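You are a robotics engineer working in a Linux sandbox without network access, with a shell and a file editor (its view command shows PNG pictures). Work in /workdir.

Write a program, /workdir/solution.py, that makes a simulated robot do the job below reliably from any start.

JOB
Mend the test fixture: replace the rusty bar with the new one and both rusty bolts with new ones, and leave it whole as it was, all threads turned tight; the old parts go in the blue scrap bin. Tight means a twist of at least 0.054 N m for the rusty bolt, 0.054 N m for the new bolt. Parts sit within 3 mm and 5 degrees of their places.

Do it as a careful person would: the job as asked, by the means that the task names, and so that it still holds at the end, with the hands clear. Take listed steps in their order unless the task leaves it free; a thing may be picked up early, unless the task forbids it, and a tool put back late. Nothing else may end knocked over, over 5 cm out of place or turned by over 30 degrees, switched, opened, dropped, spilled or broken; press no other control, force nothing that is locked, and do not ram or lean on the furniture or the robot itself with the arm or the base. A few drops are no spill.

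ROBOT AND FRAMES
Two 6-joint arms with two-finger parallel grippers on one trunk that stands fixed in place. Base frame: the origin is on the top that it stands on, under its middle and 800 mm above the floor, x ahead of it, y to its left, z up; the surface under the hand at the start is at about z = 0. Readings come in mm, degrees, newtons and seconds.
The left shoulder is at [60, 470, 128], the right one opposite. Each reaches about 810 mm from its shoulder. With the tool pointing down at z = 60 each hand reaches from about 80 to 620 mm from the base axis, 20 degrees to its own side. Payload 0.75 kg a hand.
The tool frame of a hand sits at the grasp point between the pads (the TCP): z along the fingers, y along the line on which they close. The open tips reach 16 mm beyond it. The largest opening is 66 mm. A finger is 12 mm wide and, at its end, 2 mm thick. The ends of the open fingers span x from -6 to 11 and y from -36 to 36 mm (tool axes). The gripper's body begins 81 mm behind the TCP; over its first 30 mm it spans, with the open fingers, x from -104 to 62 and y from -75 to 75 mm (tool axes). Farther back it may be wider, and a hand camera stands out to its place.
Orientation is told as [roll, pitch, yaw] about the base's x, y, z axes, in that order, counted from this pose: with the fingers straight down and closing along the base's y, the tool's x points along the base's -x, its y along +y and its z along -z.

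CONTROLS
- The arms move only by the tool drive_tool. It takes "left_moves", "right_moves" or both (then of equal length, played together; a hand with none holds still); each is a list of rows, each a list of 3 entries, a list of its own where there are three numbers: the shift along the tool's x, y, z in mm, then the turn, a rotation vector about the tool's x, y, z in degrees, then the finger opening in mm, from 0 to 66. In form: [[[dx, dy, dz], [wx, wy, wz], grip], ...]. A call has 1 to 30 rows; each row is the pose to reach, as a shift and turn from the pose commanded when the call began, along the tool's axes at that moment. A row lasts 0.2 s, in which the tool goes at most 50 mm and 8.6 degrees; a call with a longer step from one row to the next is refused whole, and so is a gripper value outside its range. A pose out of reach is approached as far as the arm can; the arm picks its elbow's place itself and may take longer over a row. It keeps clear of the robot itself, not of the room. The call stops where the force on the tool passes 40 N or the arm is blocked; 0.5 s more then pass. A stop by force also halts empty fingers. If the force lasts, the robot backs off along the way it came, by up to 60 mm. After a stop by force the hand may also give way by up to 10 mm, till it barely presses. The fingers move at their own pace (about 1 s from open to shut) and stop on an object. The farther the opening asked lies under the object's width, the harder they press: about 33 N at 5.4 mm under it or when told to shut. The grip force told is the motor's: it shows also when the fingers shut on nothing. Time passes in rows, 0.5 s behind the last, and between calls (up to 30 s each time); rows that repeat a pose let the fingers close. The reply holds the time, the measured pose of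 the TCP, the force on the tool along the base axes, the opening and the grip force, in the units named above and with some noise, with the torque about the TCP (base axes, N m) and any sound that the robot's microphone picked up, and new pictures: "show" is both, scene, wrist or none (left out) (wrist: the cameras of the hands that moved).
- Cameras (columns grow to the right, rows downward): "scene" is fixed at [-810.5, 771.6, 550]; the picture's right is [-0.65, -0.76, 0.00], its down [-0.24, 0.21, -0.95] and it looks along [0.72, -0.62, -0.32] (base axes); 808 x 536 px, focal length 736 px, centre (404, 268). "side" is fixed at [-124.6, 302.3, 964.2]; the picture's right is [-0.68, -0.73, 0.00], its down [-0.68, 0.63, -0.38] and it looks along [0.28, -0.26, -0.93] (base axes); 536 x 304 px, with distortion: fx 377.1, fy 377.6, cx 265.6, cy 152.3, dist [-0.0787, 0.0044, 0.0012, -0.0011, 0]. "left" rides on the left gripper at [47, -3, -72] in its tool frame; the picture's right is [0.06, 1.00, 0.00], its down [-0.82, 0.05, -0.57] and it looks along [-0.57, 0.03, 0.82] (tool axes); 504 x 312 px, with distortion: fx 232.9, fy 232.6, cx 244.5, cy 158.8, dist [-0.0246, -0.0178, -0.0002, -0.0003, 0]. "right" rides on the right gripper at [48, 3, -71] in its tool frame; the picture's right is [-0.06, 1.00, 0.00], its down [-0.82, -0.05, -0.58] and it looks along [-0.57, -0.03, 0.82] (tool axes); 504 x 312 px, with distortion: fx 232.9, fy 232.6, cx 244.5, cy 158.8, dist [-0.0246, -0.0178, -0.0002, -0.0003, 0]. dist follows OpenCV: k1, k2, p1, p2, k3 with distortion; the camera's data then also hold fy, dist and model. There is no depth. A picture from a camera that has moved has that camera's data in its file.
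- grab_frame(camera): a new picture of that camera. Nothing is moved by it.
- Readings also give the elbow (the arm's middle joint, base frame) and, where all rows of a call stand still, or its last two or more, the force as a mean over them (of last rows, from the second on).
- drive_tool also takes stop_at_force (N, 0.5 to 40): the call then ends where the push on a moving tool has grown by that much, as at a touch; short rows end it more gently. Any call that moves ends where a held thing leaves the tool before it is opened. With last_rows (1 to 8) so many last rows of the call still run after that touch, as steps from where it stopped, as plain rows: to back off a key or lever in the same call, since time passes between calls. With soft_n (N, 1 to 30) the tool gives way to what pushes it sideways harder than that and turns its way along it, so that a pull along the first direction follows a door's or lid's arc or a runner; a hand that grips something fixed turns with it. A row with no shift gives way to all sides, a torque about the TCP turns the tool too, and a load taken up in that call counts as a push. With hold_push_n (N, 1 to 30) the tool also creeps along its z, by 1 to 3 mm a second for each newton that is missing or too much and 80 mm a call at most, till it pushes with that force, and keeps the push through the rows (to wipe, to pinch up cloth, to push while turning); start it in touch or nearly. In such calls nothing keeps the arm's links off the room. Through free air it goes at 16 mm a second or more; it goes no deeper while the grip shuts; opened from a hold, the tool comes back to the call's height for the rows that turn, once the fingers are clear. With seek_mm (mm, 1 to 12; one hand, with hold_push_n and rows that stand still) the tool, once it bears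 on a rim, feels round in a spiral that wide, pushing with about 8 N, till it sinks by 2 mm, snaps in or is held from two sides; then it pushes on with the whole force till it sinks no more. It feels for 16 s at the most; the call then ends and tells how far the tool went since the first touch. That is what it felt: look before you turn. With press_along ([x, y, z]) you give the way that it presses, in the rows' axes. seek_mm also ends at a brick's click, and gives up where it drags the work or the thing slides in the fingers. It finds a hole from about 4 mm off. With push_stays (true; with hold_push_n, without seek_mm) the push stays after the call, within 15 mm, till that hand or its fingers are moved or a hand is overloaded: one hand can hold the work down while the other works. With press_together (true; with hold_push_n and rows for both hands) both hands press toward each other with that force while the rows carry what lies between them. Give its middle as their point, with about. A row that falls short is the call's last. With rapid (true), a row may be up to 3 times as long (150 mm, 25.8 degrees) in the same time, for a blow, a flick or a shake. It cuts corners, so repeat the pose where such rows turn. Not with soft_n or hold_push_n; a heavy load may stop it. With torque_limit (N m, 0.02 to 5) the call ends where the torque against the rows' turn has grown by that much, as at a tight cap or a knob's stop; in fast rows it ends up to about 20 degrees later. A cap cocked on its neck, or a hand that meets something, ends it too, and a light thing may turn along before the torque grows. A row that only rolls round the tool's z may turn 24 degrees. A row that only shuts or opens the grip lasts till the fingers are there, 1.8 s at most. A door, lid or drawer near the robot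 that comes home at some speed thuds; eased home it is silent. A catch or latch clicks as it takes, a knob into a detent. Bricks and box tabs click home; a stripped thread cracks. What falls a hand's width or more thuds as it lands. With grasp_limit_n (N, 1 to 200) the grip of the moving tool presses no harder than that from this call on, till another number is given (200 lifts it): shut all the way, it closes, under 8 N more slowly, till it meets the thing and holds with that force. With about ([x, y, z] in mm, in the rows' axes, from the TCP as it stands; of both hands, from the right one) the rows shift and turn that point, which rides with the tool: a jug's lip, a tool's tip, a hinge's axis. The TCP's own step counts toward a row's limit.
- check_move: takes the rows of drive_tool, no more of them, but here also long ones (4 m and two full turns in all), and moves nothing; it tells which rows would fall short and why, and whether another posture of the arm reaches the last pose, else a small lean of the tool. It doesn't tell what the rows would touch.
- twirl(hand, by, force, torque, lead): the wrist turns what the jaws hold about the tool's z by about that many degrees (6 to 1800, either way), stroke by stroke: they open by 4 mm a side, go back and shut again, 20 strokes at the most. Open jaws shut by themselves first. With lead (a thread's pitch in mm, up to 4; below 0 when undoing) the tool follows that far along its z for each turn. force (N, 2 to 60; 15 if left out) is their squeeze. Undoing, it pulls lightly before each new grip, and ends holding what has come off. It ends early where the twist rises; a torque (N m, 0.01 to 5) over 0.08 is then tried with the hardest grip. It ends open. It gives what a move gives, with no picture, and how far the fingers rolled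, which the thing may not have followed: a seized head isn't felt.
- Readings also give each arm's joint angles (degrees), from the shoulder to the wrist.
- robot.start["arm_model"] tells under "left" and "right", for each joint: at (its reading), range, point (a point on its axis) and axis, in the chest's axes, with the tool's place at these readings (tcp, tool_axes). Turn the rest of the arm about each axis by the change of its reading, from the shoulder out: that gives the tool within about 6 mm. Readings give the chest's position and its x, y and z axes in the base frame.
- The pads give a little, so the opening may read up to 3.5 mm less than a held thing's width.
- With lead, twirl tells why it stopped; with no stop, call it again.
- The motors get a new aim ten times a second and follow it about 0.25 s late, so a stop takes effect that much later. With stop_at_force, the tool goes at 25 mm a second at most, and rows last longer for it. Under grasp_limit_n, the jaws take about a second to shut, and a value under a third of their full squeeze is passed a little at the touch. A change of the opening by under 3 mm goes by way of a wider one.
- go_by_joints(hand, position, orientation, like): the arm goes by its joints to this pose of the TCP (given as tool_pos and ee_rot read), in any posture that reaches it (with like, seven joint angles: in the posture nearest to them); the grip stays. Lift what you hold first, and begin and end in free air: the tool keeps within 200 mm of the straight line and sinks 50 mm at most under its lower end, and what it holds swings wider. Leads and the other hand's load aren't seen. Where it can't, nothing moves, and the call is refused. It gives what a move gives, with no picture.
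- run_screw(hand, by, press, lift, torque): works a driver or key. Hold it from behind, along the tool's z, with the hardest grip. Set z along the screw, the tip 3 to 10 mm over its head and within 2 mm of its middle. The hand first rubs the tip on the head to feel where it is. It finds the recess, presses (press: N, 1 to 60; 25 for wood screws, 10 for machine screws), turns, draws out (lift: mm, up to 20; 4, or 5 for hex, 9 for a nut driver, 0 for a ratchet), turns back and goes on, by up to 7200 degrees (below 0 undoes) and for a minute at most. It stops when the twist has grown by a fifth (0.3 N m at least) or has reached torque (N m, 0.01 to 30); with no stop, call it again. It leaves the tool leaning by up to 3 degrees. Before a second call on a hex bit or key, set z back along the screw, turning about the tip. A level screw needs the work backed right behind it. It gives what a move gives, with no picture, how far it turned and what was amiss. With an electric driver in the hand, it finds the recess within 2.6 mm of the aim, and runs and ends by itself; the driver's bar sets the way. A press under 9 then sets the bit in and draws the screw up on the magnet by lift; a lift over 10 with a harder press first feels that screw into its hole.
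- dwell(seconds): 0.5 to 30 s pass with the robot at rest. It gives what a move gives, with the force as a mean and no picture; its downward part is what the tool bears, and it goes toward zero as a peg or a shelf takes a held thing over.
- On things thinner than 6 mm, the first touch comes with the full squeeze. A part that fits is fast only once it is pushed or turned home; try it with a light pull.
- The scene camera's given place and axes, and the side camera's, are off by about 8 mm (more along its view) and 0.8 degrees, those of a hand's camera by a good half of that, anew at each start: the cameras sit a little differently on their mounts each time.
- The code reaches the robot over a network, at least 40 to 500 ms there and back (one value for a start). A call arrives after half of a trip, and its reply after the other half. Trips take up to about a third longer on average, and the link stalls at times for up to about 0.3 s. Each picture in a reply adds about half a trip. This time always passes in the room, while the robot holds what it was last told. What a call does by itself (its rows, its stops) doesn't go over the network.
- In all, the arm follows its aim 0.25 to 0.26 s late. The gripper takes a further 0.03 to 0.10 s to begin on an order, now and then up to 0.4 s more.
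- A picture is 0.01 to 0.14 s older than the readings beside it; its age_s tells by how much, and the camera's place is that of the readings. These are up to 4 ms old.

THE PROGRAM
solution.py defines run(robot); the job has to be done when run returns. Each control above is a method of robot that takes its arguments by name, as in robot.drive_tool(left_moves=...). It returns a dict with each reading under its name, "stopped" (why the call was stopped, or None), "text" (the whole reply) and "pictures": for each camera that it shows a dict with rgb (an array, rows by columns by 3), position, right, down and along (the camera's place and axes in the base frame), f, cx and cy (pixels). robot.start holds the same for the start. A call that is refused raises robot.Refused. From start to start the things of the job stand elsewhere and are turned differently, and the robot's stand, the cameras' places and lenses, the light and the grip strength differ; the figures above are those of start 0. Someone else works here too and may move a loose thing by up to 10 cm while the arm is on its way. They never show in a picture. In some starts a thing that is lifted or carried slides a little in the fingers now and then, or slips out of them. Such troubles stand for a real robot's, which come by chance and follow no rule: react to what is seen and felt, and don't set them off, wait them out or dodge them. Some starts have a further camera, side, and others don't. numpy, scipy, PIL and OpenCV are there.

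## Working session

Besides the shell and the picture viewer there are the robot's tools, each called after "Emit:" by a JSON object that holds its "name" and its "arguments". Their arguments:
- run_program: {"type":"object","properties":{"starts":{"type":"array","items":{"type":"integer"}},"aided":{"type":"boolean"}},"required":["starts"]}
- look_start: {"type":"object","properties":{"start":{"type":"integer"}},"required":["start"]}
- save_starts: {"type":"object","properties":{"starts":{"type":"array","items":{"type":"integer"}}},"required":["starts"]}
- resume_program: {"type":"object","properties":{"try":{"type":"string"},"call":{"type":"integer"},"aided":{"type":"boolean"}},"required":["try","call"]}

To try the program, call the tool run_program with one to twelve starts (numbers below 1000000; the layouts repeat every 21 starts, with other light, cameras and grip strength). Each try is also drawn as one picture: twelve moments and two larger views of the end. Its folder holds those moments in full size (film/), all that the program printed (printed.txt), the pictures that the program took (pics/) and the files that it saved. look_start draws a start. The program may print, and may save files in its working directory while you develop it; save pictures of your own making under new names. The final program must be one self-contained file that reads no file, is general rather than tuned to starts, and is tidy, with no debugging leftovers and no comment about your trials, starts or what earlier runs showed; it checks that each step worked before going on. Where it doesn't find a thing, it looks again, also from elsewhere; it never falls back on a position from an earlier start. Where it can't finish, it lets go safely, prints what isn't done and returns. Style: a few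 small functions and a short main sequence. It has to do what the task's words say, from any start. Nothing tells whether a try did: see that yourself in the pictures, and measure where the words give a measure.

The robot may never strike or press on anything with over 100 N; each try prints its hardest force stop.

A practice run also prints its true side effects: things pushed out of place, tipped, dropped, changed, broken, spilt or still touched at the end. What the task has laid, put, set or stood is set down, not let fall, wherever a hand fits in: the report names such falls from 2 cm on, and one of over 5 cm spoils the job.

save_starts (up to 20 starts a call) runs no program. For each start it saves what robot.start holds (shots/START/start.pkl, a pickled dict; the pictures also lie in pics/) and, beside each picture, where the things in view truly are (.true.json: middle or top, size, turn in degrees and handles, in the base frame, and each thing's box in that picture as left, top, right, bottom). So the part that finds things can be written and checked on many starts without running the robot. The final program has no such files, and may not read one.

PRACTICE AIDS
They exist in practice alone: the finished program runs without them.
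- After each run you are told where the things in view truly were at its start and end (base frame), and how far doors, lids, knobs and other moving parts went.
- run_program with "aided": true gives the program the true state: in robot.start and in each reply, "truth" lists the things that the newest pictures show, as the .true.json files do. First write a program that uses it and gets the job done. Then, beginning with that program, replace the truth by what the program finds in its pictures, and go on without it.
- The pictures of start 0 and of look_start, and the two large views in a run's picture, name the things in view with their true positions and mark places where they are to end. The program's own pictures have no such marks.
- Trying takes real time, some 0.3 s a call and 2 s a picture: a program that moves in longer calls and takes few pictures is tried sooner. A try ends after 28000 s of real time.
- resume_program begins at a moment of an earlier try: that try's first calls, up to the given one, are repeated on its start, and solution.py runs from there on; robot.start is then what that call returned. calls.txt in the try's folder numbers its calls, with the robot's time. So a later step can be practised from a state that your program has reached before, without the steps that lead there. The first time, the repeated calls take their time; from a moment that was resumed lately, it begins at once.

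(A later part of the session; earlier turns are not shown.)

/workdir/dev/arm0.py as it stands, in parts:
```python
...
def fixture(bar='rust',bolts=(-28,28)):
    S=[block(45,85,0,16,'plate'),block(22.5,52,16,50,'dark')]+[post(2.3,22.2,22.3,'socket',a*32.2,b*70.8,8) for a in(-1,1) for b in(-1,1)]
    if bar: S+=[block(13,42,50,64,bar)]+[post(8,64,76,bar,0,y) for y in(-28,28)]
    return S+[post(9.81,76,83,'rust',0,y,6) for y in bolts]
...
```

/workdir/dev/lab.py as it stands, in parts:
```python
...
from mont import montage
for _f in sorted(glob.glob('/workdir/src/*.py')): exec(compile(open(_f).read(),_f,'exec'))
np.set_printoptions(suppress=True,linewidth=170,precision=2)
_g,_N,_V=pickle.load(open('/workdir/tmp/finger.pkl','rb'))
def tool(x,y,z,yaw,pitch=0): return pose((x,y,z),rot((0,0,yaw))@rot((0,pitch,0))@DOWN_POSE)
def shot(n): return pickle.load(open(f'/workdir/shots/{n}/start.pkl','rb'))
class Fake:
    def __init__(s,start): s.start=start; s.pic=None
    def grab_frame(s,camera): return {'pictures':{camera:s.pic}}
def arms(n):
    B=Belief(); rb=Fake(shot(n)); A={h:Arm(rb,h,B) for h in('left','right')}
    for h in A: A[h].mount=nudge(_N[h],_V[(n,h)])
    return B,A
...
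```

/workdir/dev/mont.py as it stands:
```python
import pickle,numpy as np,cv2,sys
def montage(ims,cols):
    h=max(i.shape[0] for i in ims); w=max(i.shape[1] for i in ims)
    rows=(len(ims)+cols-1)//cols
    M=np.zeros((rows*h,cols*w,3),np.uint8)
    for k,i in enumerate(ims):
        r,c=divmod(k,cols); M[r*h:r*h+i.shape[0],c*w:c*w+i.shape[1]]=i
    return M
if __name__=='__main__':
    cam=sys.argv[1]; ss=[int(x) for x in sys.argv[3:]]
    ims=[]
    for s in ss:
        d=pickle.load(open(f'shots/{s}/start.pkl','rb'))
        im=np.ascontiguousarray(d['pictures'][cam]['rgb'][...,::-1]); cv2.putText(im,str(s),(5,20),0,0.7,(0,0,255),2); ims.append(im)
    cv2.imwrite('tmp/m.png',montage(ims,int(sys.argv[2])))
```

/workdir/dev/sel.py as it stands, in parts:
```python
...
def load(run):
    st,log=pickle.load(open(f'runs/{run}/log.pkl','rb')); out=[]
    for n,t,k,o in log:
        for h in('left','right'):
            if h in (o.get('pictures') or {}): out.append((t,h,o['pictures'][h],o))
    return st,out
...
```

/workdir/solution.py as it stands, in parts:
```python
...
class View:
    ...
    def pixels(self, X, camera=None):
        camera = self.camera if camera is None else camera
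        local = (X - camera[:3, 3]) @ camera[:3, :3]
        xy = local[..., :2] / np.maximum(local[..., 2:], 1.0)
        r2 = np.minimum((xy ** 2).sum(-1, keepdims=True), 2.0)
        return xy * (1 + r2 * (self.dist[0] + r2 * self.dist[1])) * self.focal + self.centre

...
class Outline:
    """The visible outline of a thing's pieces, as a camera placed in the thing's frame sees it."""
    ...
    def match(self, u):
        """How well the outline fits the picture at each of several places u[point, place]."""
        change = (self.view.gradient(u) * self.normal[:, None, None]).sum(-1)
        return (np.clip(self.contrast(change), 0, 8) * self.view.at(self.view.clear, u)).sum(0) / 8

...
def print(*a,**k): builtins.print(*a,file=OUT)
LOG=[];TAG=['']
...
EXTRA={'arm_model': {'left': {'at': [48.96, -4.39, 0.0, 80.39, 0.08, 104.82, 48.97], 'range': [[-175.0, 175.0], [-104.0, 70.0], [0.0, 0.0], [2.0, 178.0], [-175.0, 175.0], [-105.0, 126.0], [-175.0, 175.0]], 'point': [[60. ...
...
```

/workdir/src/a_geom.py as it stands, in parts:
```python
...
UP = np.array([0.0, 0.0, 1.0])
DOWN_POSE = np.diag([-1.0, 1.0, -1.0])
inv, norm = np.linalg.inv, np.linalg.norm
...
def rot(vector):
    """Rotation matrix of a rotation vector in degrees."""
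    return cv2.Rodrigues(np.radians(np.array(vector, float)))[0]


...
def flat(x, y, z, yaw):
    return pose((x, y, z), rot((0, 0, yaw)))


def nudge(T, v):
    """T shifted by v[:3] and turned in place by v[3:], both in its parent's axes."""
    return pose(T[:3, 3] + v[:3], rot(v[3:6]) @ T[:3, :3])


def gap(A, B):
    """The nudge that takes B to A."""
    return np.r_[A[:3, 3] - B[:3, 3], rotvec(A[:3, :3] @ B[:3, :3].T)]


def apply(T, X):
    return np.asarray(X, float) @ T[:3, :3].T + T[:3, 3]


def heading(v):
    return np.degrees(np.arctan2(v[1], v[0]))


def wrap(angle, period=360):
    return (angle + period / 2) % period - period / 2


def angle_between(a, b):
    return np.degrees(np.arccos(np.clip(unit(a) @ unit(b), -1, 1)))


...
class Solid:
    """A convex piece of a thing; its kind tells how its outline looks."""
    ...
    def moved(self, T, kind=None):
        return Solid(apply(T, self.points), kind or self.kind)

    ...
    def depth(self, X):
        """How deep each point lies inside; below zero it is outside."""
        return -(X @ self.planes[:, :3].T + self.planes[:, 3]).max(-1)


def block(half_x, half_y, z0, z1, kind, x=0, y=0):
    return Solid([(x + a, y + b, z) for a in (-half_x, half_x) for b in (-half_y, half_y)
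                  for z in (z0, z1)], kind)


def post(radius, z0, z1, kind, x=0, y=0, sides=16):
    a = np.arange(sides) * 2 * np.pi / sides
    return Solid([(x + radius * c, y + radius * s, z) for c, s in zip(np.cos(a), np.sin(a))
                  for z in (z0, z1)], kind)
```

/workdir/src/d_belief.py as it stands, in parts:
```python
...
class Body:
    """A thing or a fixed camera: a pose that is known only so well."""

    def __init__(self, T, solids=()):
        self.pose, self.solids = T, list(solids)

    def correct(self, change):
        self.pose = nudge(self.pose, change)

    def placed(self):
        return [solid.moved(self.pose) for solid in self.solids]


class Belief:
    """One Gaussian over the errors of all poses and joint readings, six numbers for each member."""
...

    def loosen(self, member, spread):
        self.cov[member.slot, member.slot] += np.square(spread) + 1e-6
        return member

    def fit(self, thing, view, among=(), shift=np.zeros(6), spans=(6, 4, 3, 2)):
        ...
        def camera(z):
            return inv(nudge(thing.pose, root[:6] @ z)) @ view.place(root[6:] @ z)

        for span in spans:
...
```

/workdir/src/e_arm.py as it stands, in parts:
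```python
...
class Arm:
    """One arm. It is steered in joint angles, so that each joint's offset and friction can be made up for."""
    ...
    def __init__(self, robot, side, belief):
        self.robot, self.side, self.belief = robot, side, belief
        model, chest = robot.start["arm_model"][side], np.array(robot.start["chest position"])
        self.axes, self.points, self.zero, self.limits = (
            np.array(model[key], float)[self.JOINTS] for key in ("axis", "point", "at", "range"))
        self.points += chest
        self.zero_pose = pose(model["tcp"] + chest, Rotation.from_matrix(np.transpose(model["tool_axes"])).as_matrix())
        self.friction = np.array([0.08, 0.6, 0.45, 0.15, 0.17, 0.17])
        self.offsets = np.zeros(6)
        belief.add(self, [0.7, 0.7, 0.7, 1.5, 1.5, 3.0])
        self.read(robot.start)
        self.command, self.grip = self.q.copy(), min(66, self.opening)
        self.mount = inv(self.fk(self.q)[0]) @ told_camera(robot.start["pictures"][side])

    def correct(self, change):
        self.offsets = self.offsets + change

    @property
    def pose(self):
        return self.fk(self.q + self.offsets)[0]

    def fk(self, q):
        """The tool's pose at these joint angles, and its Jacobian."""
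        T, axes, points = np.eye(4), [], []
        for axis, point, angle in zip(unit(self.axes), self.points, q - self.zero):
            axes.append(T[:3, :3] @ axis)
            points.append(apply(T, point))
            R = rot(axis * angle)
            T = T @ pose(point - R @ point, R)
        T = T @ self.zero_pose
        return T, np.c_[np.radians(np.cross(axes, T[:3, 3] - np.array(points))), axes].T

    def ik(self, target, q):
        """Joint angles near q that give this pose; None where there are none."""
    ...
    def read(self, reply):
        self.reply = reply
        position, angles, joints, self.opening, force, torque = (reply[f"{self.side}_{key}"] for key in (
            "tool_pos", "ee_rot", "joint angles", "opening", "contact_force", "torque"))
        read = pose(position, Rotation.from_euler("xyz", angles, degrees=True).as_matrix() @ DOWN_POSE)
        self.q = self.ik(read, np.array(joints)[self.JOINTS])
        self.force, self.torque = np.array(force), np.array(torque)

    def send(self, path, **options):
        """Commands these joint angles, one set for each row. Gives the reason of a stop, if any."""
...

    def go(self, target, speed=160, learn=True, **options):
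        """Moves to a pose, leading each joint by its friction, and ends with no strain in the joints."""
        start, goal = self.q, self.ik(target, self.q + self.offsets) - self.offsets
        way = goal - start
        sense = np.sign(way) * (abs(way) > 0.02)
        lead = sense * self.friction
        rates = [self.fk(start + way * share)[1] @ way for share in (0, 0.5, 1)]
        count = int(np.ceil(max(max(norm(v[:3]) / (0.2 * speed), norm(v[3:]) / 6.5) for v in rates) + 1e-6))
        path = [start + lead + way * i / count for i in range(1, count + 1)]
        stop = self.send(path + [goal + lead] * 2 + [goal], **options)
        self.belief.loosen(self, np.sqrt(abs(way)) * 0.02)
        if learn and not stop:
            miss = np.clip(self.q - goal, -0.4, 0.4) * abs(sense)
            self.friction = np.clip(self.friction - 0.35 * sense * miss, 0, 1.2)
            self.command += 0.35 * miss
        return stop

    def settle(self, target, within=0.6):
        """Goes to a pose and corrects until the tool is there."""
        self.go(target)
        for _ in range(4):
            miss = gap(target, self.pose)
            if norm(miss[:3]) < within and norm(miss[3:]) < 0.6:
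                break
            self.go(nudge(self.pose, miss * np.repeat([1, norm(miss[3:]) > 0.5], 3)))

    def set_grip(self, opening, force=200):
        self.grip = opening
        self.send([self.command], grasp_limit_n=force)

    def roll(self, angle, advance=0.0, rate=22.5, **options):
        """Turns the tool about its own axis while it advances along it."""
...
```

View /workdir/tmp/m.png

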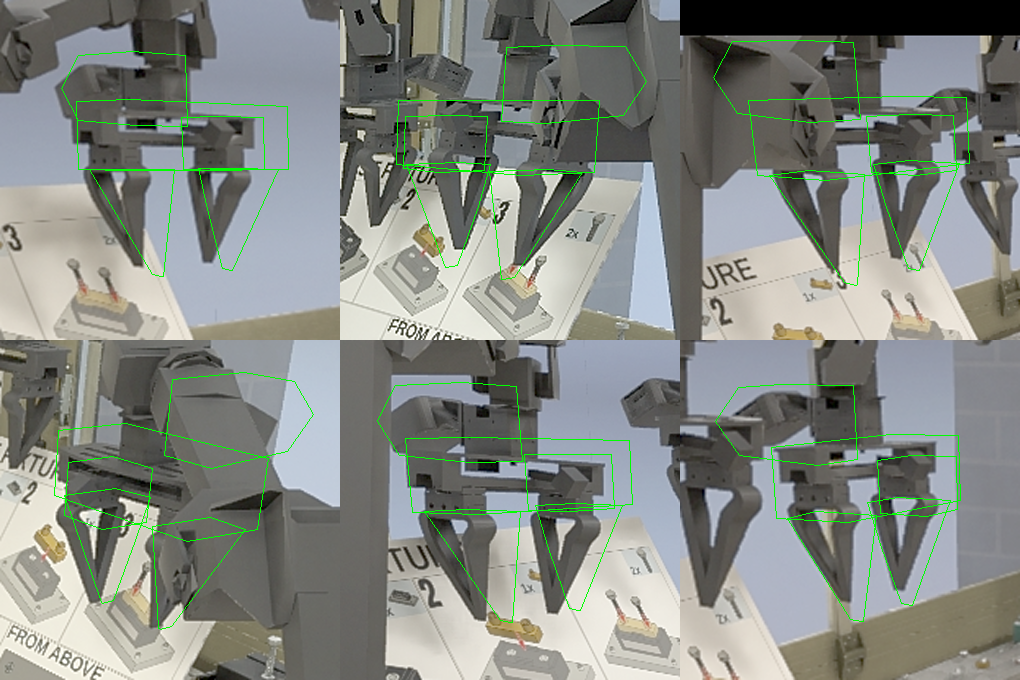

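```bash
cd /workdir && cat > src/b_models.py <<'EOF'
# ---------------------------------------------------------------- the parts, each in its own frame

HOLES = (-28, 28)
SEAT = flat(0, 0, 63, 0)     # the bar's place on the fixture
BAR_HALF = 13                # from the bar's middle to its foot and to the tops of its bosses
TIP, HEAD = 37.5, 3.5        # from the middle of a bolt's head to its tip and to the head's faces
PAD = np.array([4, 0, 11])   # where the pads bear, in the tool's frame

FIXTURE = [block(45, 85, 0, 16, "plate"), block(22.5, 52, 16, 50, "dark")]
FIXTURE += [block(17, 3.5, 50, 54, "dark", 0, y) for y in (-47, 47)]
FIXTURE += [post(2.3, 22.2, 22.3, "socket", x, y, 8) for x in (-32.2, 32.2) for y in (-70.8, 70.8)]
BIN = [Solid([(x, y, z) for x in (-52, 52) for y, z in ((-61, 0), (57, 0), (-69, 31), (-58, 76), (59, 76))], "blue"),
       block(52.5, 6, 64, 76, "blue", 0, 63.5)]
BOARD = [block(55, 65, 0, 8, "board"), block(13, 55, 8, 24, "strip", 32)]
SURROUNDINGS = [block(900, 900, -50, 0, "bench"), post(48, 0, 105, "trunk"),
                Solid([*post(26, 105, 106, "").points, *block(60, 90, 500, 501, "", -90).points], "trunk"),
                Solid([(x, y, z) for y in (-130, 500) for x, z in ((245, 0), (410, 265), (450, 0))], "far side")]


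def bar_shape(kind):
    return ([block(13, 42, -BAR_HALF, 1, kind)] + [post(8, 1, BAR_HALF, kind, 0, y) for y in HOLES]
            + [post(5.5, BAR_HALF, BAR_HALF + 0.1, "socket", 0, y, 12) for y in HOLES])


def bolt_shape(kind):
    return [post(5, -TIP, -HEAD, kind), post(9.81, -HEAD, HEAD, kind, sides=6)]


def both_fingers(opening, *parts):
    return [Solid((np.array(part) + (0, opening / 2, 0)) * (1, side, 1), "hand") for side in (-1, 1) for part in parts]


def fingers(opening):
    """The fingers as their own hand's camera sees them."""
    return both_fingers(
        opening,
        [(9.2, 0, 17), (9.2, 1, 17.2), (-0.6, 0, 16.2), (-0.6, 2, 16), (16.4, 17.8, -20), (16, 3.5, -20),
         (-17.6, 4.6, -30), (-17, 20, -30)],
        [(17, 3.5, -20), (-17.6, 4.6, -30), (22, 22, -22), (22, 60, -30), (-17, 60, -30), (27, 5, -45),
         (27, 60, -45), (-26, 6, -55), (-26, 60, -55), (20, 5, -62), (20, 60, -62)])


def hand(opening):
    """The room that the whole hand takes up."""
    finger = [(x, y, z) for xs, ys, z in (((-1, 9), (0, 2), 17), ((-27, 26), (0, 36), -62)) for x in xs for y in ys]
    mount = [(x, y, z) for x, z in ((-30, -95), (-104, -100), (-118, -125), (-100, -150), (30, -200)) for y in (-27, 27)]
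    return both_fingers(opening, finger) + [block(32, 73, -111, -62, "hand"), block(20, 22, -100, -62, "hand", 42),
                                            Solid(mount, "hand")]
EOF
python3 - <<'EOF'
s=open('/workdir/src/a_geom.py').read()
s=s.replace('''def nudge(T, v):''','''def raised(T, height):
    return pose((0, 0, height)) @ T


def facing(yaw, pitch=0):
    """The tool's orientation with its camera looking toward yaw, the fingers leaning that way by pitch."""
    return rot((0, 0, yaw)) @ rot((0, -pitch, 0)) @ DOWN_POSE


def nudge(T, v):''')
s=s.replace('''        return -(X @ self.planes[:, :3].T + self.planes[:, 3]).max(-1)
''','''        return -(X @ self.planes[:, :3].T + self.planes[:, 3]).max(-1)

    def wire(self):
        """Points along the edges."""
        return np.linspace(self.ends[:, 0], self.ends[:, 1], 7).reshape(-1, 3)
''')
open('/workdir/src/a_geom.py','w').write(s)

s=open('/workdir/src/d_belief.py').read()
s=s.replace('''    """A thing or a fixed camera: a pose that is known only so well."""

    def __init__(self, T, solids=()):
        self.pose, self.solids = T, list(solids)
''','''    """A thing with its pose: in the room, or in the tool's frame while an arm holds it."""

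    def __init__(self, name, solids, T):
        self.name, self.solids, self.pose, self.holder = name, solids, T, None
''')
s=s.replace('''    def placed(self):
        return [solid.moved(self.pose) for solid in self.solids]
''','''    @property
    def place(self):
        return self.holder.pose @ self.pose if self.holder else self.pose

    def pieces(self, frame=np.eye(4), kind=None):
        T = inv(frame) @ self.place
        return [solid.moved(T, kind) for solid in self.solids]
''')
s=s.replace('''            return inv(nudge(thing.pose, root[:6] @ z)) @ view.place(root[6:] @ z)
''','''            seen_from = thing.holder.mount if thing.holder else view.place(root[6:] @ z)
            return inv(nudge(thing.pose, root[:6] @ z)) @ seen_from
''')
s=s.replace('''    def loosen(self, member, spread):''','''    def reset(self, member, T, spread):
        member.pose = T
        self.cov[member.slot], self.cov[:, member.slot] = 0, 0
        return self.loosen(member, spread)

    def loosen(self, member, spread):''')
open('/workdir/src/d_belief.py','w').write(s)

s=open('/workdir/src/e_arm.py').read()
a=s.index('    def go(self'); b=s.index('    def settle')
s=s[:a]+'''    def reach(self, target):
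        """Joint angles for a pose that keep away from the joints' ends and the awkward postures, or None."""
        q = self.ik(target, np.array([60.0, 0, 90, 0, 80, 0]))
        if q is not None and (abs(q - self.limits.mean(1)) < np.ptp(self.limits, axis=1) / 2 - 5).all():
            return q if q[2] > 38 and q[4] > 20 and abs(q[3]) < 110 else None

    def line(self, target, speed):
        """Joint angles, one set for each row, that take the tool straight to a pose."""
        start = self.q + self.offsets
        way = self.ik(target, start) - start
        ends = self.pose[:3, 3], target[:3, 3]
        rates = [self.fk(start + way * share)[1] @ way for share in (0, 0.5, 1)]
        count = int(np.ceil(max(max(norm(v[:3]) / (0.2 * speed), norm(v[3:]) / 6.5) for v in rates) + 1e-6))
        path = []
        for share in np.arange(1, count + 1) / count:
            q = start + way * share
            straight = self.ik(pose(ends[0] + (ends[1] - ends[0]) * share, self.fk(q)[0][:3, :3]), q)
            path.append(q if straight is None else straight)
        return np.array(path) - self.offsets

    def go(self, target, speed=160, learn=True, **options):
        """Moves to a pose, leading each joint by its friction, and ends with no strain in the joints."""
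        start, path, sense, rows = self.q, self.line(target, speed), np.zeros(6), []
        turned = start
        for q in path:
            moving = abs(q - turned) > 0.03
            sense, turned = np.where(moving, np.sign(q - turned), sense), np.where(moving, q, turned)
            rows.append(q + sense * self.friction)
        stop = self.send(rows + rows[-1:] * 2 + [path[-1]], **options)
        self.belief.loosen(self, np.sqrt(abs(path[-1] - start)) * 0.02 + [0.01, 0.03, 0.03, 0.08, 0.08, 0.08])
        if learn and not stop:
            miss = np.clip(self.q - path[-1], -0.4, 0.4) * abs(sense)
            self.friction = np.clip(self.friction - 0.25 * sense * miss, 0.03, 1.2)
            self.command += 0.25 * miss
        return stop

'''+s[b:]
s=s.replace("[0.08, 0.6, 0.45, 0.15, 0.17, 0.17]","[0.08, 0.65, 0.42, 0.12, 0.14, 0.17]")
s=s.replace('''    def set_grip(self, opening, force=200):
        self.grip = opening
        self.send([self.command], grasp_limit_n=force)
''','''    def set_grip(self, opening, force=200):
        self.grip = opening
        self.send([self.command], grasp_limit_n=force)
        return self.opening
''')
s=s.replace("        self.robot, self.side, self.belief = robot, side, belief\n","        self.robot, self.side, self.belief = robot, side, belief\n        self.sign = 1 if side == \"left\" else -1\n")
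open('/workdir/src/e_arm.py','w').write(s)
EOF
cat > src/g_bench.py <<'EOF'
# ---------------------------------------------------------------- the bench and what is on it

CARRY_HEIGHT = 150
LEVEL = np.array([1, 1, 0.02, 0.02, 0.02, 1])


class GiveUp(Exception):
    pass


def looking_at(arm, point, R, distance):
    """The tool's pose, turned as R, that shows this point between the fingertips from that far."""
    return pose(point - R @ (arm.mount[:3, 3] + distance * np.array([-0.42, 0, 0.91])), R)


class Bench:
    def __init__(self, robot):
        self.robot, self.belief, self.things = robot, Belief(), []
        self.left, self.right = (Arm(robot, side, self.belief) for side in ("left", "right"))
        self.busy = None

    def add(self, name, solids, T, spread):
        self.things.append(self.belief.add(Body(name, solids, T), spread))
        return self.things[-1]

    def others(self, thing):
        near = [other for other in self.things if other is not thing and norm(gap(other.place, thing.place)[:3]) < 220]
        return [piece for other in near for piece in other.pieces(thing.place)]

    def crowding(self, poses, opening, but=()):
        """A cost for how near the hand comes to things at these poses."""
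        obstacles = SURROUNDINGS + [piece for thing in self.things if thing not in but for piece in thing.pieces()]
        parts, cost = hand(opening), 0
        wire = np.concatenate([part.wire() for part in parts])
        for T in poses:
            for obstacle in obstacles:
                corners = apply(inv(T), obstacle.points)
                depth = max(obstacle.depth(apply(T, wire)).max(), *(part.depth(corners).max() for part in parts))
                cost += max(0, depth + 10) ** 2 * (0.2 if obstacle.kind in ("bench", "far side") else 1)
        return cost

    def travel(self, arm, target):
        """Brings an arm to a pose by way of the carrying height, with the other arm out of its way."""
        if self.busy not in (None, arm):
            self.park(self.busy)
        self.busy = arm
        here, way = arm.pose, gap(target, arm.pose)
        if norm(way[:2]) > 30 or norm(way[3:]) > 40:
            if here[2, 3] < CARRY_HEIGHT - 5:
                arm.go(raised(here, CARRY_HEIGHT - here[2, 3]))
            if target[2, 3] < CARRY_HEIGHT - 5:
                arm.go(raised(target, CARRY_HEIGHT - target[2, 3]))
        arm.go(target)

    def park(self, arm):
        self.busy = arm
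        self.travel(arm, pose((150, 310 * arm.sign, 230), facing(0)))
        self.busy = None

    def measure(self, thing, view, spread=0, search=6):
        """Corrects a thing's pose from a picture. False if it isn't seen near where it was thought to be."""
        self.belief.loosen(thing, spread)
        among = self.others(thing)
        seen_from = thing.holder.mount if thing.holder else view.camera
        shifts = [np.r_[x, y, 0, 0, 0, 0] for x in np.arange(-search, search + 1, 1.5) for y in np.arange(-search, search + 1, 1.5)]
        outline = Outline(thing.solids, view, inv(thing.pose) @ seen_from, among=among)
        places = np.stack([view.pixels(outline.X, inv(nudge(thing.pose, shift)) @ seen_from) for shift in shifts], 1)
        share, length, adopt = self.belief.fit(thing, view, among, shifts[outline.match(places).argmax()])
        if share > 0.35 and length > 10:
            adopt()
            return True
        return False
EOF
cat > src/h_job.py <<'EOF'
# ---------------------------------------------------------------- picking and placing

def grasps(thing):
    """The tool's poses, in the thing's frame, by which it can be held; each with a cost."""
    if "bolt" in thing.name:
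        options = [(yaw, pitch, cost) for yaw in range(0, 360, 60) for pitch, cost in ((25, 0), (52, 60), (65, 90))]
    else:
        options = [(yaw, pitch, cost) for yaw in (-90, 90) for pitch, cost in ((25, 0), (0, 10), (45, 40), (-20, 40))]
    return [(pose(R=facing(yaw, pitch)) @ pose(-PAD), cost) for yaw, pitch, cost in options]


def width(thing):
    return 17 if "bolt" in thing.name else 26


def best_place(bench, arm, thing, held, places):
    """Of these places for a held thing, the one that suits the arm best, with its cost."""
    options = []
    for place in places:
        tool = place @ inv(held)
        q = arm.reach(tool)
        if q is not None and arm.reach(raised(tool, 55)) is not None:
            options.append((abs(q[5]) * 0.3 + abs(q[3]) * 0.3 + bench.crowding([tool], 30, [thing, bench.fixture]), place))
    return min(options, key=lambda option: option[0], default=(np.inf, None))


def plan_grasp(bench, thing, places):
    options = []
    for arm in (bench.left, bench.right):
        for grasp, cost in grasps(thing):
            tool = thing.place @ grasp
            looks = [looking_at(arm, thing.place[:3, 3], tool[:3, :3], distance) for distance in (150, 230)]
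            if tool[2, 2] < -0.5 and all(arm.reach(T) is not None for T in [tool, *looks]):
                q = arm.reach(tool)
                cost += bench.crowding([tool, *looks], width(thing) + 18, [thing]) + abs(q[5]) * 0.1 + abs(q[3]) * 0.3
                options.append((cost + max(0, 70 - q[2]) + best_place(bench, arm, thing, inv(grasp), places)[0], arm, grasp))
    cost, arm, grasp = min(options, key=lambda option: option[0], default=(np.inf, None, None))
    if cost > 1500:
        raise GiveUp(f"there is no room to take hold of the {thing.name}")
    return arm, grasp


def close_on(bench, arm, thing):
    """Shuts the fingers on a thing. From then on it is taken to ride with the tool."""
    if abs(arm.set_grip(0) - width(thing)) > 4:
        return False
    held = inv(arm.pose) @ thing.place
    thing.holder = arm
    bench.belief.reset(thing, nudge(held, np.r_[0, -held[1, 3], 0, 0, 0, 0]), [1.5, 0.4, 1.5, 1.5, 3, 2])
    return True


def let_go(bench, thing, by=12):
    arm, place = thing.holder, thing.place
    thing.holder = None
    bench.belief.reset(thing, place, [2, 2, 2, 3, 3, 3])
    arm.set_grip(width(thing) + by)
    arm.go(raised(arm.pose, 30), speed=80, learn=False)


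def pick(bench, thing, places):
    for distance in (230, 150):
        arm, grasp = plan_grasp(bench, thing, places)
        arm.grip = 66
        bench.travel(arm, looking_at(arm, thing.place[:3, 3], (thing.place @ grasp)[:3, :3], distance))
        bench.measure(thing, arm.look(), 2 * LEVEL, 9)
    arm, grasp = plan_grasp(bench, thing, places)
    arm.grip = width(thing) + 18
    arm.go(raised(thing.place @ grasp, 25))
    bench.measure(thing, arm.look(), LEVEL)
    arm.go(thing.place @ grasp, speed=60)
    if not close_on(bench, arm, thing):
        raise GiveUp("missed")
    arm.go(raised(arm.pose, 30), speed=60)
    bench.measure(thing, arm.look(), search=3)


def scrap(bench, thing, spot):
    """Sets a held thing down at a spot on the floor of the bin."""
    arm = thing.holder
    bench.travel(arm, raised(spot(bench.bin.place) @ inv(thing.pose), 130))
    view = arm.look()
    bench.measure(bench.bin, view, 2 * LEVEL, 9)
    bench.measure(thing, view, 1, 3)
    tool = spot(bench.bin.place) @ inv(thing.pose)
    arm.go(raised(tool, 90))
    arm.go(raised(tool, 12), speed=80, learn=False)
    arm.go(tool, speed=30, learn=False)
    let_go(bench, thing, 6)
    arm.go(raised(arm.pose, 90))
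    bench.things.remove(thing)


# ---------------------------------------------------------------- bolts

def over_head(bench, arm, hole, turn=0, height=0, centred=False):
    """The tool's pose for turning the bolt in a hole: on its axis, or with the head in the middle of the pads."""
    head = apply(bench.bar.place, (0, hole, BAR_HALF + HEAD + height))
    yaw = heading(bench.fixture.place[:3, 0]) + turn
    return pose(head, facing(-arm.sign * yaw if False else yaw)) @ pose((-PAD[0] * centred, 0, -13.5))


def inspect(bench, arm, near=None):
    """Looks at the fixture along its length and measures it and its bar."""
    R = bench.fixture.place[:3, :3] @ facing(-90 * arm.sign, 0 if arm is bench.right else 20)
    arm.grip = 66
    bench.travel(arm, looking_at(arm, apply(bench.fixture.place, (0, 0, 50)), R, 230))
    return measure_fixture(bench, arm.look())


def measure_fixture(bench, view):
    before = bench.fixture.place
    seen = bench.measure(bench.fixture, view, 0.7 * LEVEL)
    return seen and (bench.bar is None or bench.measure(bench.bar, view, 0.5 * LEVEL, 3))


def approach_head(bench, arm, hole):
    inspect(bench, arm)
    bench.travel(arm, over_head(bench, arm, hole, 90, 30))
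    measure_fixture(bench, arm.look())
    arm.grip = 30
    arm.go(over_head(bench, arm, hole, 90), speed=60)


def stroke(bench, arm, hole, sense):
    """Turns a bolt half a turn, in (sense 1) or out (-1). True if it resisted."""
    start = 30 + 90 * sense
    arm.roll(wrap(heading(-arm.pose[:3, 0]) - heading(bench.fixture.place[:3, 0]) - 30) + 30 - start + 1e-3)
    miss = gap(over_head(bench, arm, hole, start), arm.pose)
    if norm(miss[:3]) > 1.2:
        arm.go(nudge(arm.pose, miss * [1, 1, 1, 0, 0, 0]))
    arm.set_grip(0, 15)
    stop = arm.roll(180 * sense, torque_limit=0.1 if sense > 0 else 0.4)
    arm.set_grip(30)
    return bool(stop) and "torque" in stop


def wrench(bench, arm, hole, angle, **options):
    """Turns a bolt slowly, with its head in the middle of the pads."""
    arm.settle(over_head(bench, arm, hole, 90 + angle / 2, centred=True), 1.0)
    arm.set_grip(0, 18)
    return arm.go(over_head(bench, arm, hole, 90 - angle / 2, centred=True), speed=2, learn=False, **options)


def unscrew(bench, bolt, hole):
    arm = bench.right
    approach_head(bench, arm, hole)
    wrench(bench, arm, hole, -60)
    arm.set_grip(30)
    for _ in range(11):
        stroke(bench, arm, hole, -1)
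    arm.go(over_head(bench, arm, hole, 60, 5, True))
    arm.set_grip(0, 15)
    arm.go(over_head(bench, arm, hole, 90, 9, True), learn=False)
    bolt.pose = pose(apply(arm.pose, PAD), bench.bar.place[:3, :3])
    close_on(bench, arm, bolt)
    arm.go(raised(arm.pose, 50), speed=40, learn=False)


def screw(bench, bolt, hole):
    arm = bench.right
    approach_head(bench, arm, hole)
    for count in range(16):
        if stroke(bench, arm, hole, 1):
            break
    stop = wrench(bench, arm, hole, 70, torque_limit=0.13)
    arm.set_grip(30)
    arm.go(raised(arm.pose, 40))


def seat_bar(bench, bar):
    arm = bar.holder
    seats = lambda: [bench.fixture.place @ SEAT @ flat(0, 0, 0, yaw) for yaw in (0, 180)]
    tool = lambda: best_place(bench, arm, bar, bar.pose, seats())[1] @ inv(bar.pose)
    for height in (55, 20):
        bench.travel(arm, raised(tool(), height))
        view = arm.look()
        bench.measure(bar, view, 0.5, 3)
        bench.measure(bench.fixture, view, 0.7 * LEVEL)
    arm.go(raised(tool(), 12), speed=40)
    arm.settle(raised(tool(), 7))
    arm.go(raised(tool(), -2), speed=20, learn=False)
    let_go(bench, bar)
    bench.bar = bar
    bench.belief.reset(bar, bench.fixture.place @ SEAT, [1.5, 1.5, 1, 1, 2, 1.5])
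    inspect(bench, arm)


def over_hole(bench, hole):
    mouth = apply(bench.bar.place, (0, hole, BAR_HALF + TIP))
    return [pose(mouth, rot((0, 0, yaw))) for yaw in range(0, 360, 30)]


def insert(bench, bolt, hole):
    arm = bolt.holder
    R = best_place(bench, arm, bolt, bolt.pose, over_hole(bench, hole))[1][:3, :3]
    tool = lambda height: raised(pose(over_hole(bench, hole)[0][:3, 3], R), height) @ inv(bolt.pose)
    bench.travel(arm, tool(30))
    for attempt in range(8):
        for height in (30, 7)[attempt > 0:]:
            arm.go(tool(height), speed=60)
            view = arm.look()
            bench.measure(bolt, view, 0.5, 3)
            measure_fixture(bench, view)
        arm.settle(tool(3))
        arm.go(tool(-5), speed=15, learn=False)
        if gap(arm.pose, tool(-5))[2] < 2.5:
            break
        arm.go(raised(arm.pose, 5), learn=False)
    arm.go(raised(arm.pose, -19), speed=25, learn=False)
    let_go(bench, bolt)
EOF
cat > dev/harness.py <<'EOF'
import pickle,traceback,io,builtins,functools,time
np.set_printoptions(suppress=True,linewidth=170,precision=2)
OUT=io.StringIO(); LOG=[]; TAG=[]; FITS=[]; LAST={}
def note(*a): builtins.print(f"{LAST.get('t',0):6.1f} {len(LOG):4d}",*a,file=OUT)
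class Spy:
    def __init__(s,robot,extra={}):
        s.r=robot; s.start={**extra,**robot.start}; s.Refused=robot.Refused; LAST.update(robot.start)
    def __getattr__(s,name):
        def f(**k):
            o=getattr(s.r,name)(**k); LOG.append((name,'/'.join(TAG),k,o)); LAST.update(o)
            odd=[l[:110] for l in o['text'].split('\n') if any(w in l for w in('sound','hear','crack','stopped','short','thud'))]
            if odd: note('  !',TAG[-1:] ,odd)
            return o
        return f
def things(name,o=None): return [(t['centre'],t.get('yaw'),t.get('tilt')) for t in (o or LAST).get('truth',[]) if t['name']==name and 'centre' in t]
def traced(f,loud=True):
    @functools.wraps(f)
    def g(*a,**k):
        TAG.append(f.__name__)
        if loud: note('>',f.__name__,*[getattr(x,'name',getattr(x,'side',x)) for x in a[1:] if isinstance(x,(Body,Arm,int,float,str))])
        try: r=f(*a,**k)
        finally: TAG.pop()
        return r
    return g
_fit=Belief.fit
def fit(self,thing,view,among=(),*a,**k):
    share,n,adopt=_fit(self,thing,view,among,*a,**k); A=view.owner
    rec=dict(name=thing.name,pic=getattr(view,'index',None),tag='/'.join(TAG),share=share,n=n,held=bool(thing.holder),solids=[(s.points,s.kind) for s in thing.solids],among=[(s.points,s.kind) for s in among],before=inv(thing.pose)@(A.mount if thing.holder else view.camera)); FITS.append(rec)
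    def ad():
        rel=lambda:thing.pose if thing.holder else inv(A.fk(view.q+A.offsets)[0])@thing.pose
        b=rel(); adopt(); rec['after']=inv(thing.pose)@(A.mount if thing.holder else view.camera)
        tr=sorted(things(thing.name,view.reply),key=lambda t:norm(np.subtract(t[0],thing.place[:3,3])))
        note(f'    fit {thing.name}{" held" if thing.holder else ""} {share:.2f}/{n} moved',gap(rel(),b).round(1),'at',thing.place[:3,3].round(1),round(heading(thing.place[:3,1])),round(angle_between(thing.place[:3,2],UP),1),*tr[:1])
    if share<=.35: note(f'    poor {thing.name} {share:.2f}/{n}')
    return share,n,ad
Belief.fit=fit
_look=Arm.look
def look(self):
    v=_look(self); v.q=self.q; v.index=len(LOG)-1; v.reply=LOG[-1][3]; return v
Arm.look=look
def say(A,tag='',target=None):
    note('   ',tag,A.pose[:3,3].round(1) if target is None else gap(A.pose,target).round(1),'F',A.force.round(1),'Tz',A.torque[2],'op',A.opening)
_go=Arm.go
def go(self,target,*a,**k):
    r=_go(self,target,*a,**k); e=gap(self.pose,target)
    if not k.get('learn',True) or norm(e[:3])>3: say(self,'go',target)
    return r
Arm.go=go
def run(robot):
    try: main(Spy(robot,EXTRA))
    except Exception: traceback.print_exc(file=OUT)
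    finally: pickle.dump((robot.start,LOG),open('log.pkl','wb')); pickle.dump(FITS,open('fits.pkl','wb')); open('out.txt','w').write(OUT.getvalue())
EOF
cat > dev/mk.py <<'EOF'
import pickle,sys,glob,numpy as np
g,N,V=pickle.load(open('/workdir/tmp/finger.pkl','rb'))
s=''.join(open(f).read()+'\n\n' for f in sorted(glob.glob('/workdir/src/*.py'))+['/workdir/dev/harness.py',sys.argv[1]])
key=lambda n:tuple(pickle.load(open(f'/workdir/shots/{n}/start.pkl','rb'))['pictures']['scene']['position'].round(0).tolist())
s+='\nEXTRA={}\nNOM={'+','.join(f"'{h}':np.array({N[h].round(4).tolist()})" for h in('left','right'))+'}\n'
s+='MOUNTS='+repr({key(n):{h:V[(n,h)].round(2).tolist() for h in('left','right')} for n in range(40)})+'\n'
open('/workdir/solution.py','w').write(s)
EOF
cat > dev/e8.py <<'EOF'
for _n in 'pick scrap unscrew screw seat_bar insert wrench inspect'.split(): globals()[_n]=traced(globals()[_n])
stroke=traced(stroke,False)
def main(robot):
    b=Bench(robot); M=MOUNTS[tuple(robot.start['pictures']['scene']['position'].round(0).tolist())]; T={}
    for A in(b.left,b.right): A.mount=nudge(NOM[A.side],np.array(M[A.side]))
    TAG.append('survey'); b.park(b.right)
    for A in(b.left,b.right):
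        for y in(300,220,140,60):
            b.travel(A,pose((130,y*A.sign,230),facing(-90*A.sign))); A.look()
    TAG.pop()
    for o in [robot.start]+[l[3] for l in LOG]:
        for t in o.get('truth',[]):
            if 'centre' in t: T.setdefault(t['name'],{})[tuple(np.round(np.array(t['centre'])/4))]=t
    def known(name,solids,spread,dz=0,z=None,dyaw=-90):
        out=[]
        for t in T[name].values():
            if all(norm(np.subtract(t['centre'][:2],o.pose[:2,3]))>8 for o in out):
                out.append(b.add(name,solids,flat(*t['centre'][:2],t['centre'][2]+dz if z is None else z,t['yaw']+dyaw),spread))
                if name=='new bar' and t['tilt']: b.belief.loosen(out[-1],[0,0,3,10,10,0])
        return out
    b.fixture,=known('test fixture',FIXTURE,3*LEVEL,z=0,dyaw=90); b.bar,=known('rusty bar',bar_shape('rust'),3*LEVEL,dyaw=90)
    b.bin,=known('blue scrap bin',BIN,3*LEVEL,z=0,dyaw=0); known('spares board',BOARD,3*LEVEL,z=0,dyaw=90)
    bar,=known('new bar',bar_shape('brass'),3*LEVEL); new=known('new bolt',bolt_shape('steel'),[3,3,.5,.5,.5,8],17,dyaw=90)
    old=[b.add('rusty bolt',[post(10.5,-HEAD,HEAD,'hidden')],b.bar.pose@flat(0,y,16.5,0),0) for y in HOLES]
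    for bolt,hole,x in zip(old,HOLES,(-24,24)):
        unscrew(b,bolt,hole); bolt.solids=bolt_shape('rust')
        scrap(b,bolt,lambda B:B@flat(x,-38,3+TIP,-180)@flat(0,0,0,180 if False else 90)@flat(0,0,0,90)@flat(0,0,0,90*0))
    TAG.append('oldbar'); A=b.right; inspect(b,A); grasp=pose(R=facing(90))@pose(-PAD); A.grip=44
    b.travel(A,raised(b.bar.place@grasp,30)); measure_fixture(b,A.look()); A.go(b.bar.place@grasp,speed=60); old,b.bar=b.bar,None
    note(close_on(b,A,old)); A.go(raised(A.pose,30),speed=60); b.measure(old,A.look(),search=3); TAG.pop()
    scrap(b,old,lambda B:B@flat(0,5,3+BAR_HALF,0))
    inspect(b,b.right); inspect(b,b.left)
    pick(b,bar,[b.fixture.place@SEAT@flat(0,0,0,y) for y in(0,180)]); seat_bar(b,bar)
    for bolt,hole in zip(new,HOLES):
        pick(b,bolt,over_hole(b,hole)); insert(b,bolt,hole)
        bolt.solids=[post(10.5,-11,HEAD,'hidden')]; bolt.pose=b.bar.pose@flat(0,hole,24,0)
    for bolt,hole in zip(new,HOLES): screw(b,bolt,hole)
    inspect(b,b.right); b.park(b.right)
EOF
python3 dev/mk.py dev/e8.py && python3 -c "import solution" && cat > dev/t14.py <<'EOF'
from lab import *
B,A=arms(0)
for h in A:
    a=A[h]
    for T in [pose((130,y*a.sign,230),facing(-90*a.sign)) for y in(300,220,140,60)]+[pose((150,310*a.sign,230),facing(0)),pose((120,-148,105),facing(-90*a.sign,25)),pose((120,-148,160),facing(-90*a.sign,25)),pose((120,58,125),facing(-90*a.sign,0)),looking_at(a,np.array([120,-120,50]),facing(-90*a.sign,20),230),looking_at(a,np.array([120,30,50]),facing(-90*a.sign,0),230)]: print(h,T[:3,3].round(),a.reach(T),a.ik(T,a.q))
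EOF
python3 dev/t14.py
```

```text
left [130. 300. 230.] [ 67.56 -33.42 119.89  -0.01  93.57 -22.48] [ 67.56 -33.42 119.89  -0.01  93.57 -22.48]
left [130. 220. 230.] [ 74.32 -18.81 109.1   -0.01  89.76 -15.73] [ 74.32 -18.81 109.1   -0.01  89.76 -15.73]
left [130. 140. 230.] [ 77.99  -4.21  94.57  -0.01  89.69 -12.05] [ 77.99  -4.21  94.57  -0.01  89.69 -12.05]
left [130.  60. 230.] [80.28 11.17 75.22 -0.   93.66 -9.76] [80.28 11.17 75.22 -0.   93.66 -9.76]
left [150. 310. 230.] [ 60.54 -33.46 119.92   0.04  93.57  60.51] [ 60.54 -33.46 119.92   0.04  93.57  60.51]
left [ 120. -148.  105.] [83.56 40.1  56.24  3.17 58.89 -7.52] [83.56 40.1  56.24  3.17 58.89 -7.52]
left [ 120. -148.  160.] [83.56 39.76 46.33  2.9  69.13 -6.92] [83.56 39.76 46.33  2.9  69.13 -6.92]
left [120.  58. 125.] [81.69 13.43 92.3  -0.   74.32 -8.35] [81.69 13.43 92.3  -0.   74.32 -8.35]
left [125. -22. 165.] [81.3  14.63 85.11  3.4  60.57 -9.9 ] [81.3  14.63 85.11  3.4  60.57 -9.9 ]
left [125.  82. 191.] [80.49  6.73 88.62 -0.   84.7  -9.55] [80.49  6.73 88.62 -0.   84.7  -9.55]
right [ 130. -300.  230.] [ 67.57 -33.37 119.85  -0.01  93.56 -22.49] [ 67.57 -33.37 119.85  -0.01  93.56 -22.49]
right [ 130. -220.  230.] [ 74.32 -18.76 109.05  -0.01  89.75 -15.74] [ 74.32 -18.76 109.05  -0.01  89.75 -15.74]
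right [ 130. -140.  230.] [ 77.99  -4.16  94.52  -0.01  89.69 -12.06] [ 77.99  -4.16  94.52  -0.01  89.69 -12.06]
right [130. -60. 230.] [80.28 11.22 75.16 -0.01 93.67 -9.77] [80.28 11.22 75.16 -0.01 93.67 -9.77]
right [ 150. -310.  230.] [ 60.58 -33.42 119.88   0.04  93.56  60.54] [ 60.58 -33.42 119.88   0.04  93.56  60.54]
right [ 120. -148.  105.] [ 75.78 -14.22 133.65   9.99  36.71 -21.03] [ 75.78 -14.22 133.65   9.99  36.71 -21.03]
right [ 120. -148.  160.] [ 75.78 -18.9  126.38   7.96  48.52 -18.28] [ 75.78 -18.9  126.38   7.96  48.52 -18.28]
right [120.  58. 125.] [83.5  37.99 52.6  -0.   89.45 -6.56] [83.5  37.99 52.6  -0.   89.45 -6.56]
right [ 127. -215.  158.] [ 70.28 -28.74 132.99   7.88  57.13 -22.97] [ 70.28 -28.74 132.99   7.88  57.13 -22.97]
right [127. -22. 184.] [81.5  18.83 72.89 -0.   88.33 -8.56] [81.5  18.83 72.89 -0.   88.33 -8.56]
```

```bash
cd /workdir && python3 - <<'EOF'
s=open('dev/e8.py').read()
s=s.replace("B@flat(x,-38,3+TIP,-180)@flat(0,0,0,180 if False else 90)@flat(0,0,0,90)@flat(0,0,0,90*0)","B@flat(x,-38,3+TIP,90)")
open('dev/e8.py','w').write(s)
s=open('src/g_bench.py').read()
s=s.replace('''    """The tool's pose, turned as R, that shows this point between the fingertips from that far."""
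    return pose(point - R @ (arm.mount[:3, 3] + distance * np.array([-0.42, 0, 0.91])), R)''','''    """The tool's pose, turned as R, that shows this point from that far: between open fingertips, beyond shut ones."""
    way = rot((0, -12 if arm.grip == 0 else -24, 0))[:, 2]
    return pose(point - R @ (arm.mount[:3, 3] + distance * way), R)''')
open('src/g_bench.py','w').write(s)
s=open('src/h_job.py').read()
s=s.replace('''    bench.travel(arm, raised(spot(bench.bin.place) @ inv(thing.pose), 130))
''','''    bench.travel(arm, looking_at(arm, apply(bench.bin.place, (0, 0, 40)), facing(60), 270))
''').replace('''    arm.go(raised(tool, 90))
''','''    arm.go(raised(tool, 125))
''').replace("facing(-arm.sign * yaw if False else yaw)","facing(yaw)")
open('src/h_job.py','w').write(s)
EOF
python3 dev/mk.py dev/e8.py && python3 -c "import solution"
```

```text
(no output)
```

Emit:
{"name": "run_program", "arguments": {"starts": [0], "aided": true}}

```text
start 0: the program ran to its end; ended at 741 s after 426 calls; force stops 0; side effects: none; picture: runs/013_start0/film.png
truly, at the start (base frame, mm): new bar middle [176.0, 276.0, 13.0], turned -154.0 degrees; new bolt middle [202.0, 59.0, 20.0], turned 3.0 degrees; new bolt middle [45.0, 290.0, 20.0], turned 25.0 degrees; rusty bar middle [120.0, -20.0, 63.0], turned -90.0 degrees; rusty bolt middle [120.0, 8.0, 63.0], turned -90.0 degrees; rusty bolt middle [120.0, -48.0, 63.0], turned -90.0 degrees; blue scrap bin top [55.0, -216.0, 3.0], turned -123.0 degrees; fixture leaflet middle [364.0, 201.0, 133.0], turned -86.0 degrees; test fixture middle [120.0, -20.0, 27.0], turned -90.0 degrees; vise release button middle [515.0, -23.0, 48.0], slid to -0.0 (shut 0.0, open 6.0); parts bin middle [432.0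, -161.0, 38.0], turned -92.0 degrees; vise jaw middle [564.0, 46.0, 33.0], slid to 61.6 (shut 0.0, open 97.0); test block middle [563.0, 91.0, 43.0], turned -90.0 degrees; vise handle middle [564.0, -136.0, 47.0], turned to 0.0 degrees (shut 0.0, open 360.0); blue scrap bin middle [55.0, -216.0, 38.0], turned -123.0 degrees; spares board middle [37.0, 173.0, 12.0], turned -88.0 degrees
truly, at the end (base frame, mm): new bar middle [119.0, -11.0, 63.0], turned 92.0 degrees; new bolt middle [120.0, -39.0, 63.0], turned -15.0 degrees; new bolt middle [118.0, 17.0, 63.0], turned 46.0 degrees; rusty bar middle [58.0, -219.0, 16.0], turned 147.0 degrees; rusty bolt middle [10.0, -216.0, 23.0], turned 145.0 degrees; rusty bolt middle [35.0, -174.0, 23.0], turned 146.0 degrees; blue scrap bin top [55.0, -216.0, 3.0], turned -123.0 degrees; blue scrap bin middle [55.0, -216.0, 38.0], turned -123.0 degrees; fixture leaflet middle [364.0, 201.0, 133.0], turned -86.0 degrees; spares board middle [37.0, 173.0, 12.0], turned -88.0 degrees; test fixture middle [119.0, -11.0, 27.0], turned -88.0 degrees; parts bin middle [432.0, -161.0, 38.0], turned -92.0 degrees; test block middle [245.0, 640.0, 34.0], turned -102.0 degrees; short bolt middle [390.0, 642.0, 70.0], turned -82.0 degrees; pin rack middle [222.0, -685.0, 11.0], turned -90.0 degrees; parts bin middle [365.0, -640.0, 38.0], turned -90.0 degrees
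truly, parts that move: vise release button slides from 0 (shut) to 6 (open) mm: -0 at the start, -0 to -0 on the way, -0 at the end; vise jaw slides from 0 (shut) to 97 (open) mm: 61.6 at the start, 61.6 to 61.6 on the way, 61.6 at the end; vise handle turns from 0 (shut) to 360 (open) degrees: 0 at the start, 0 to 0 on the way, 0 at the end
```

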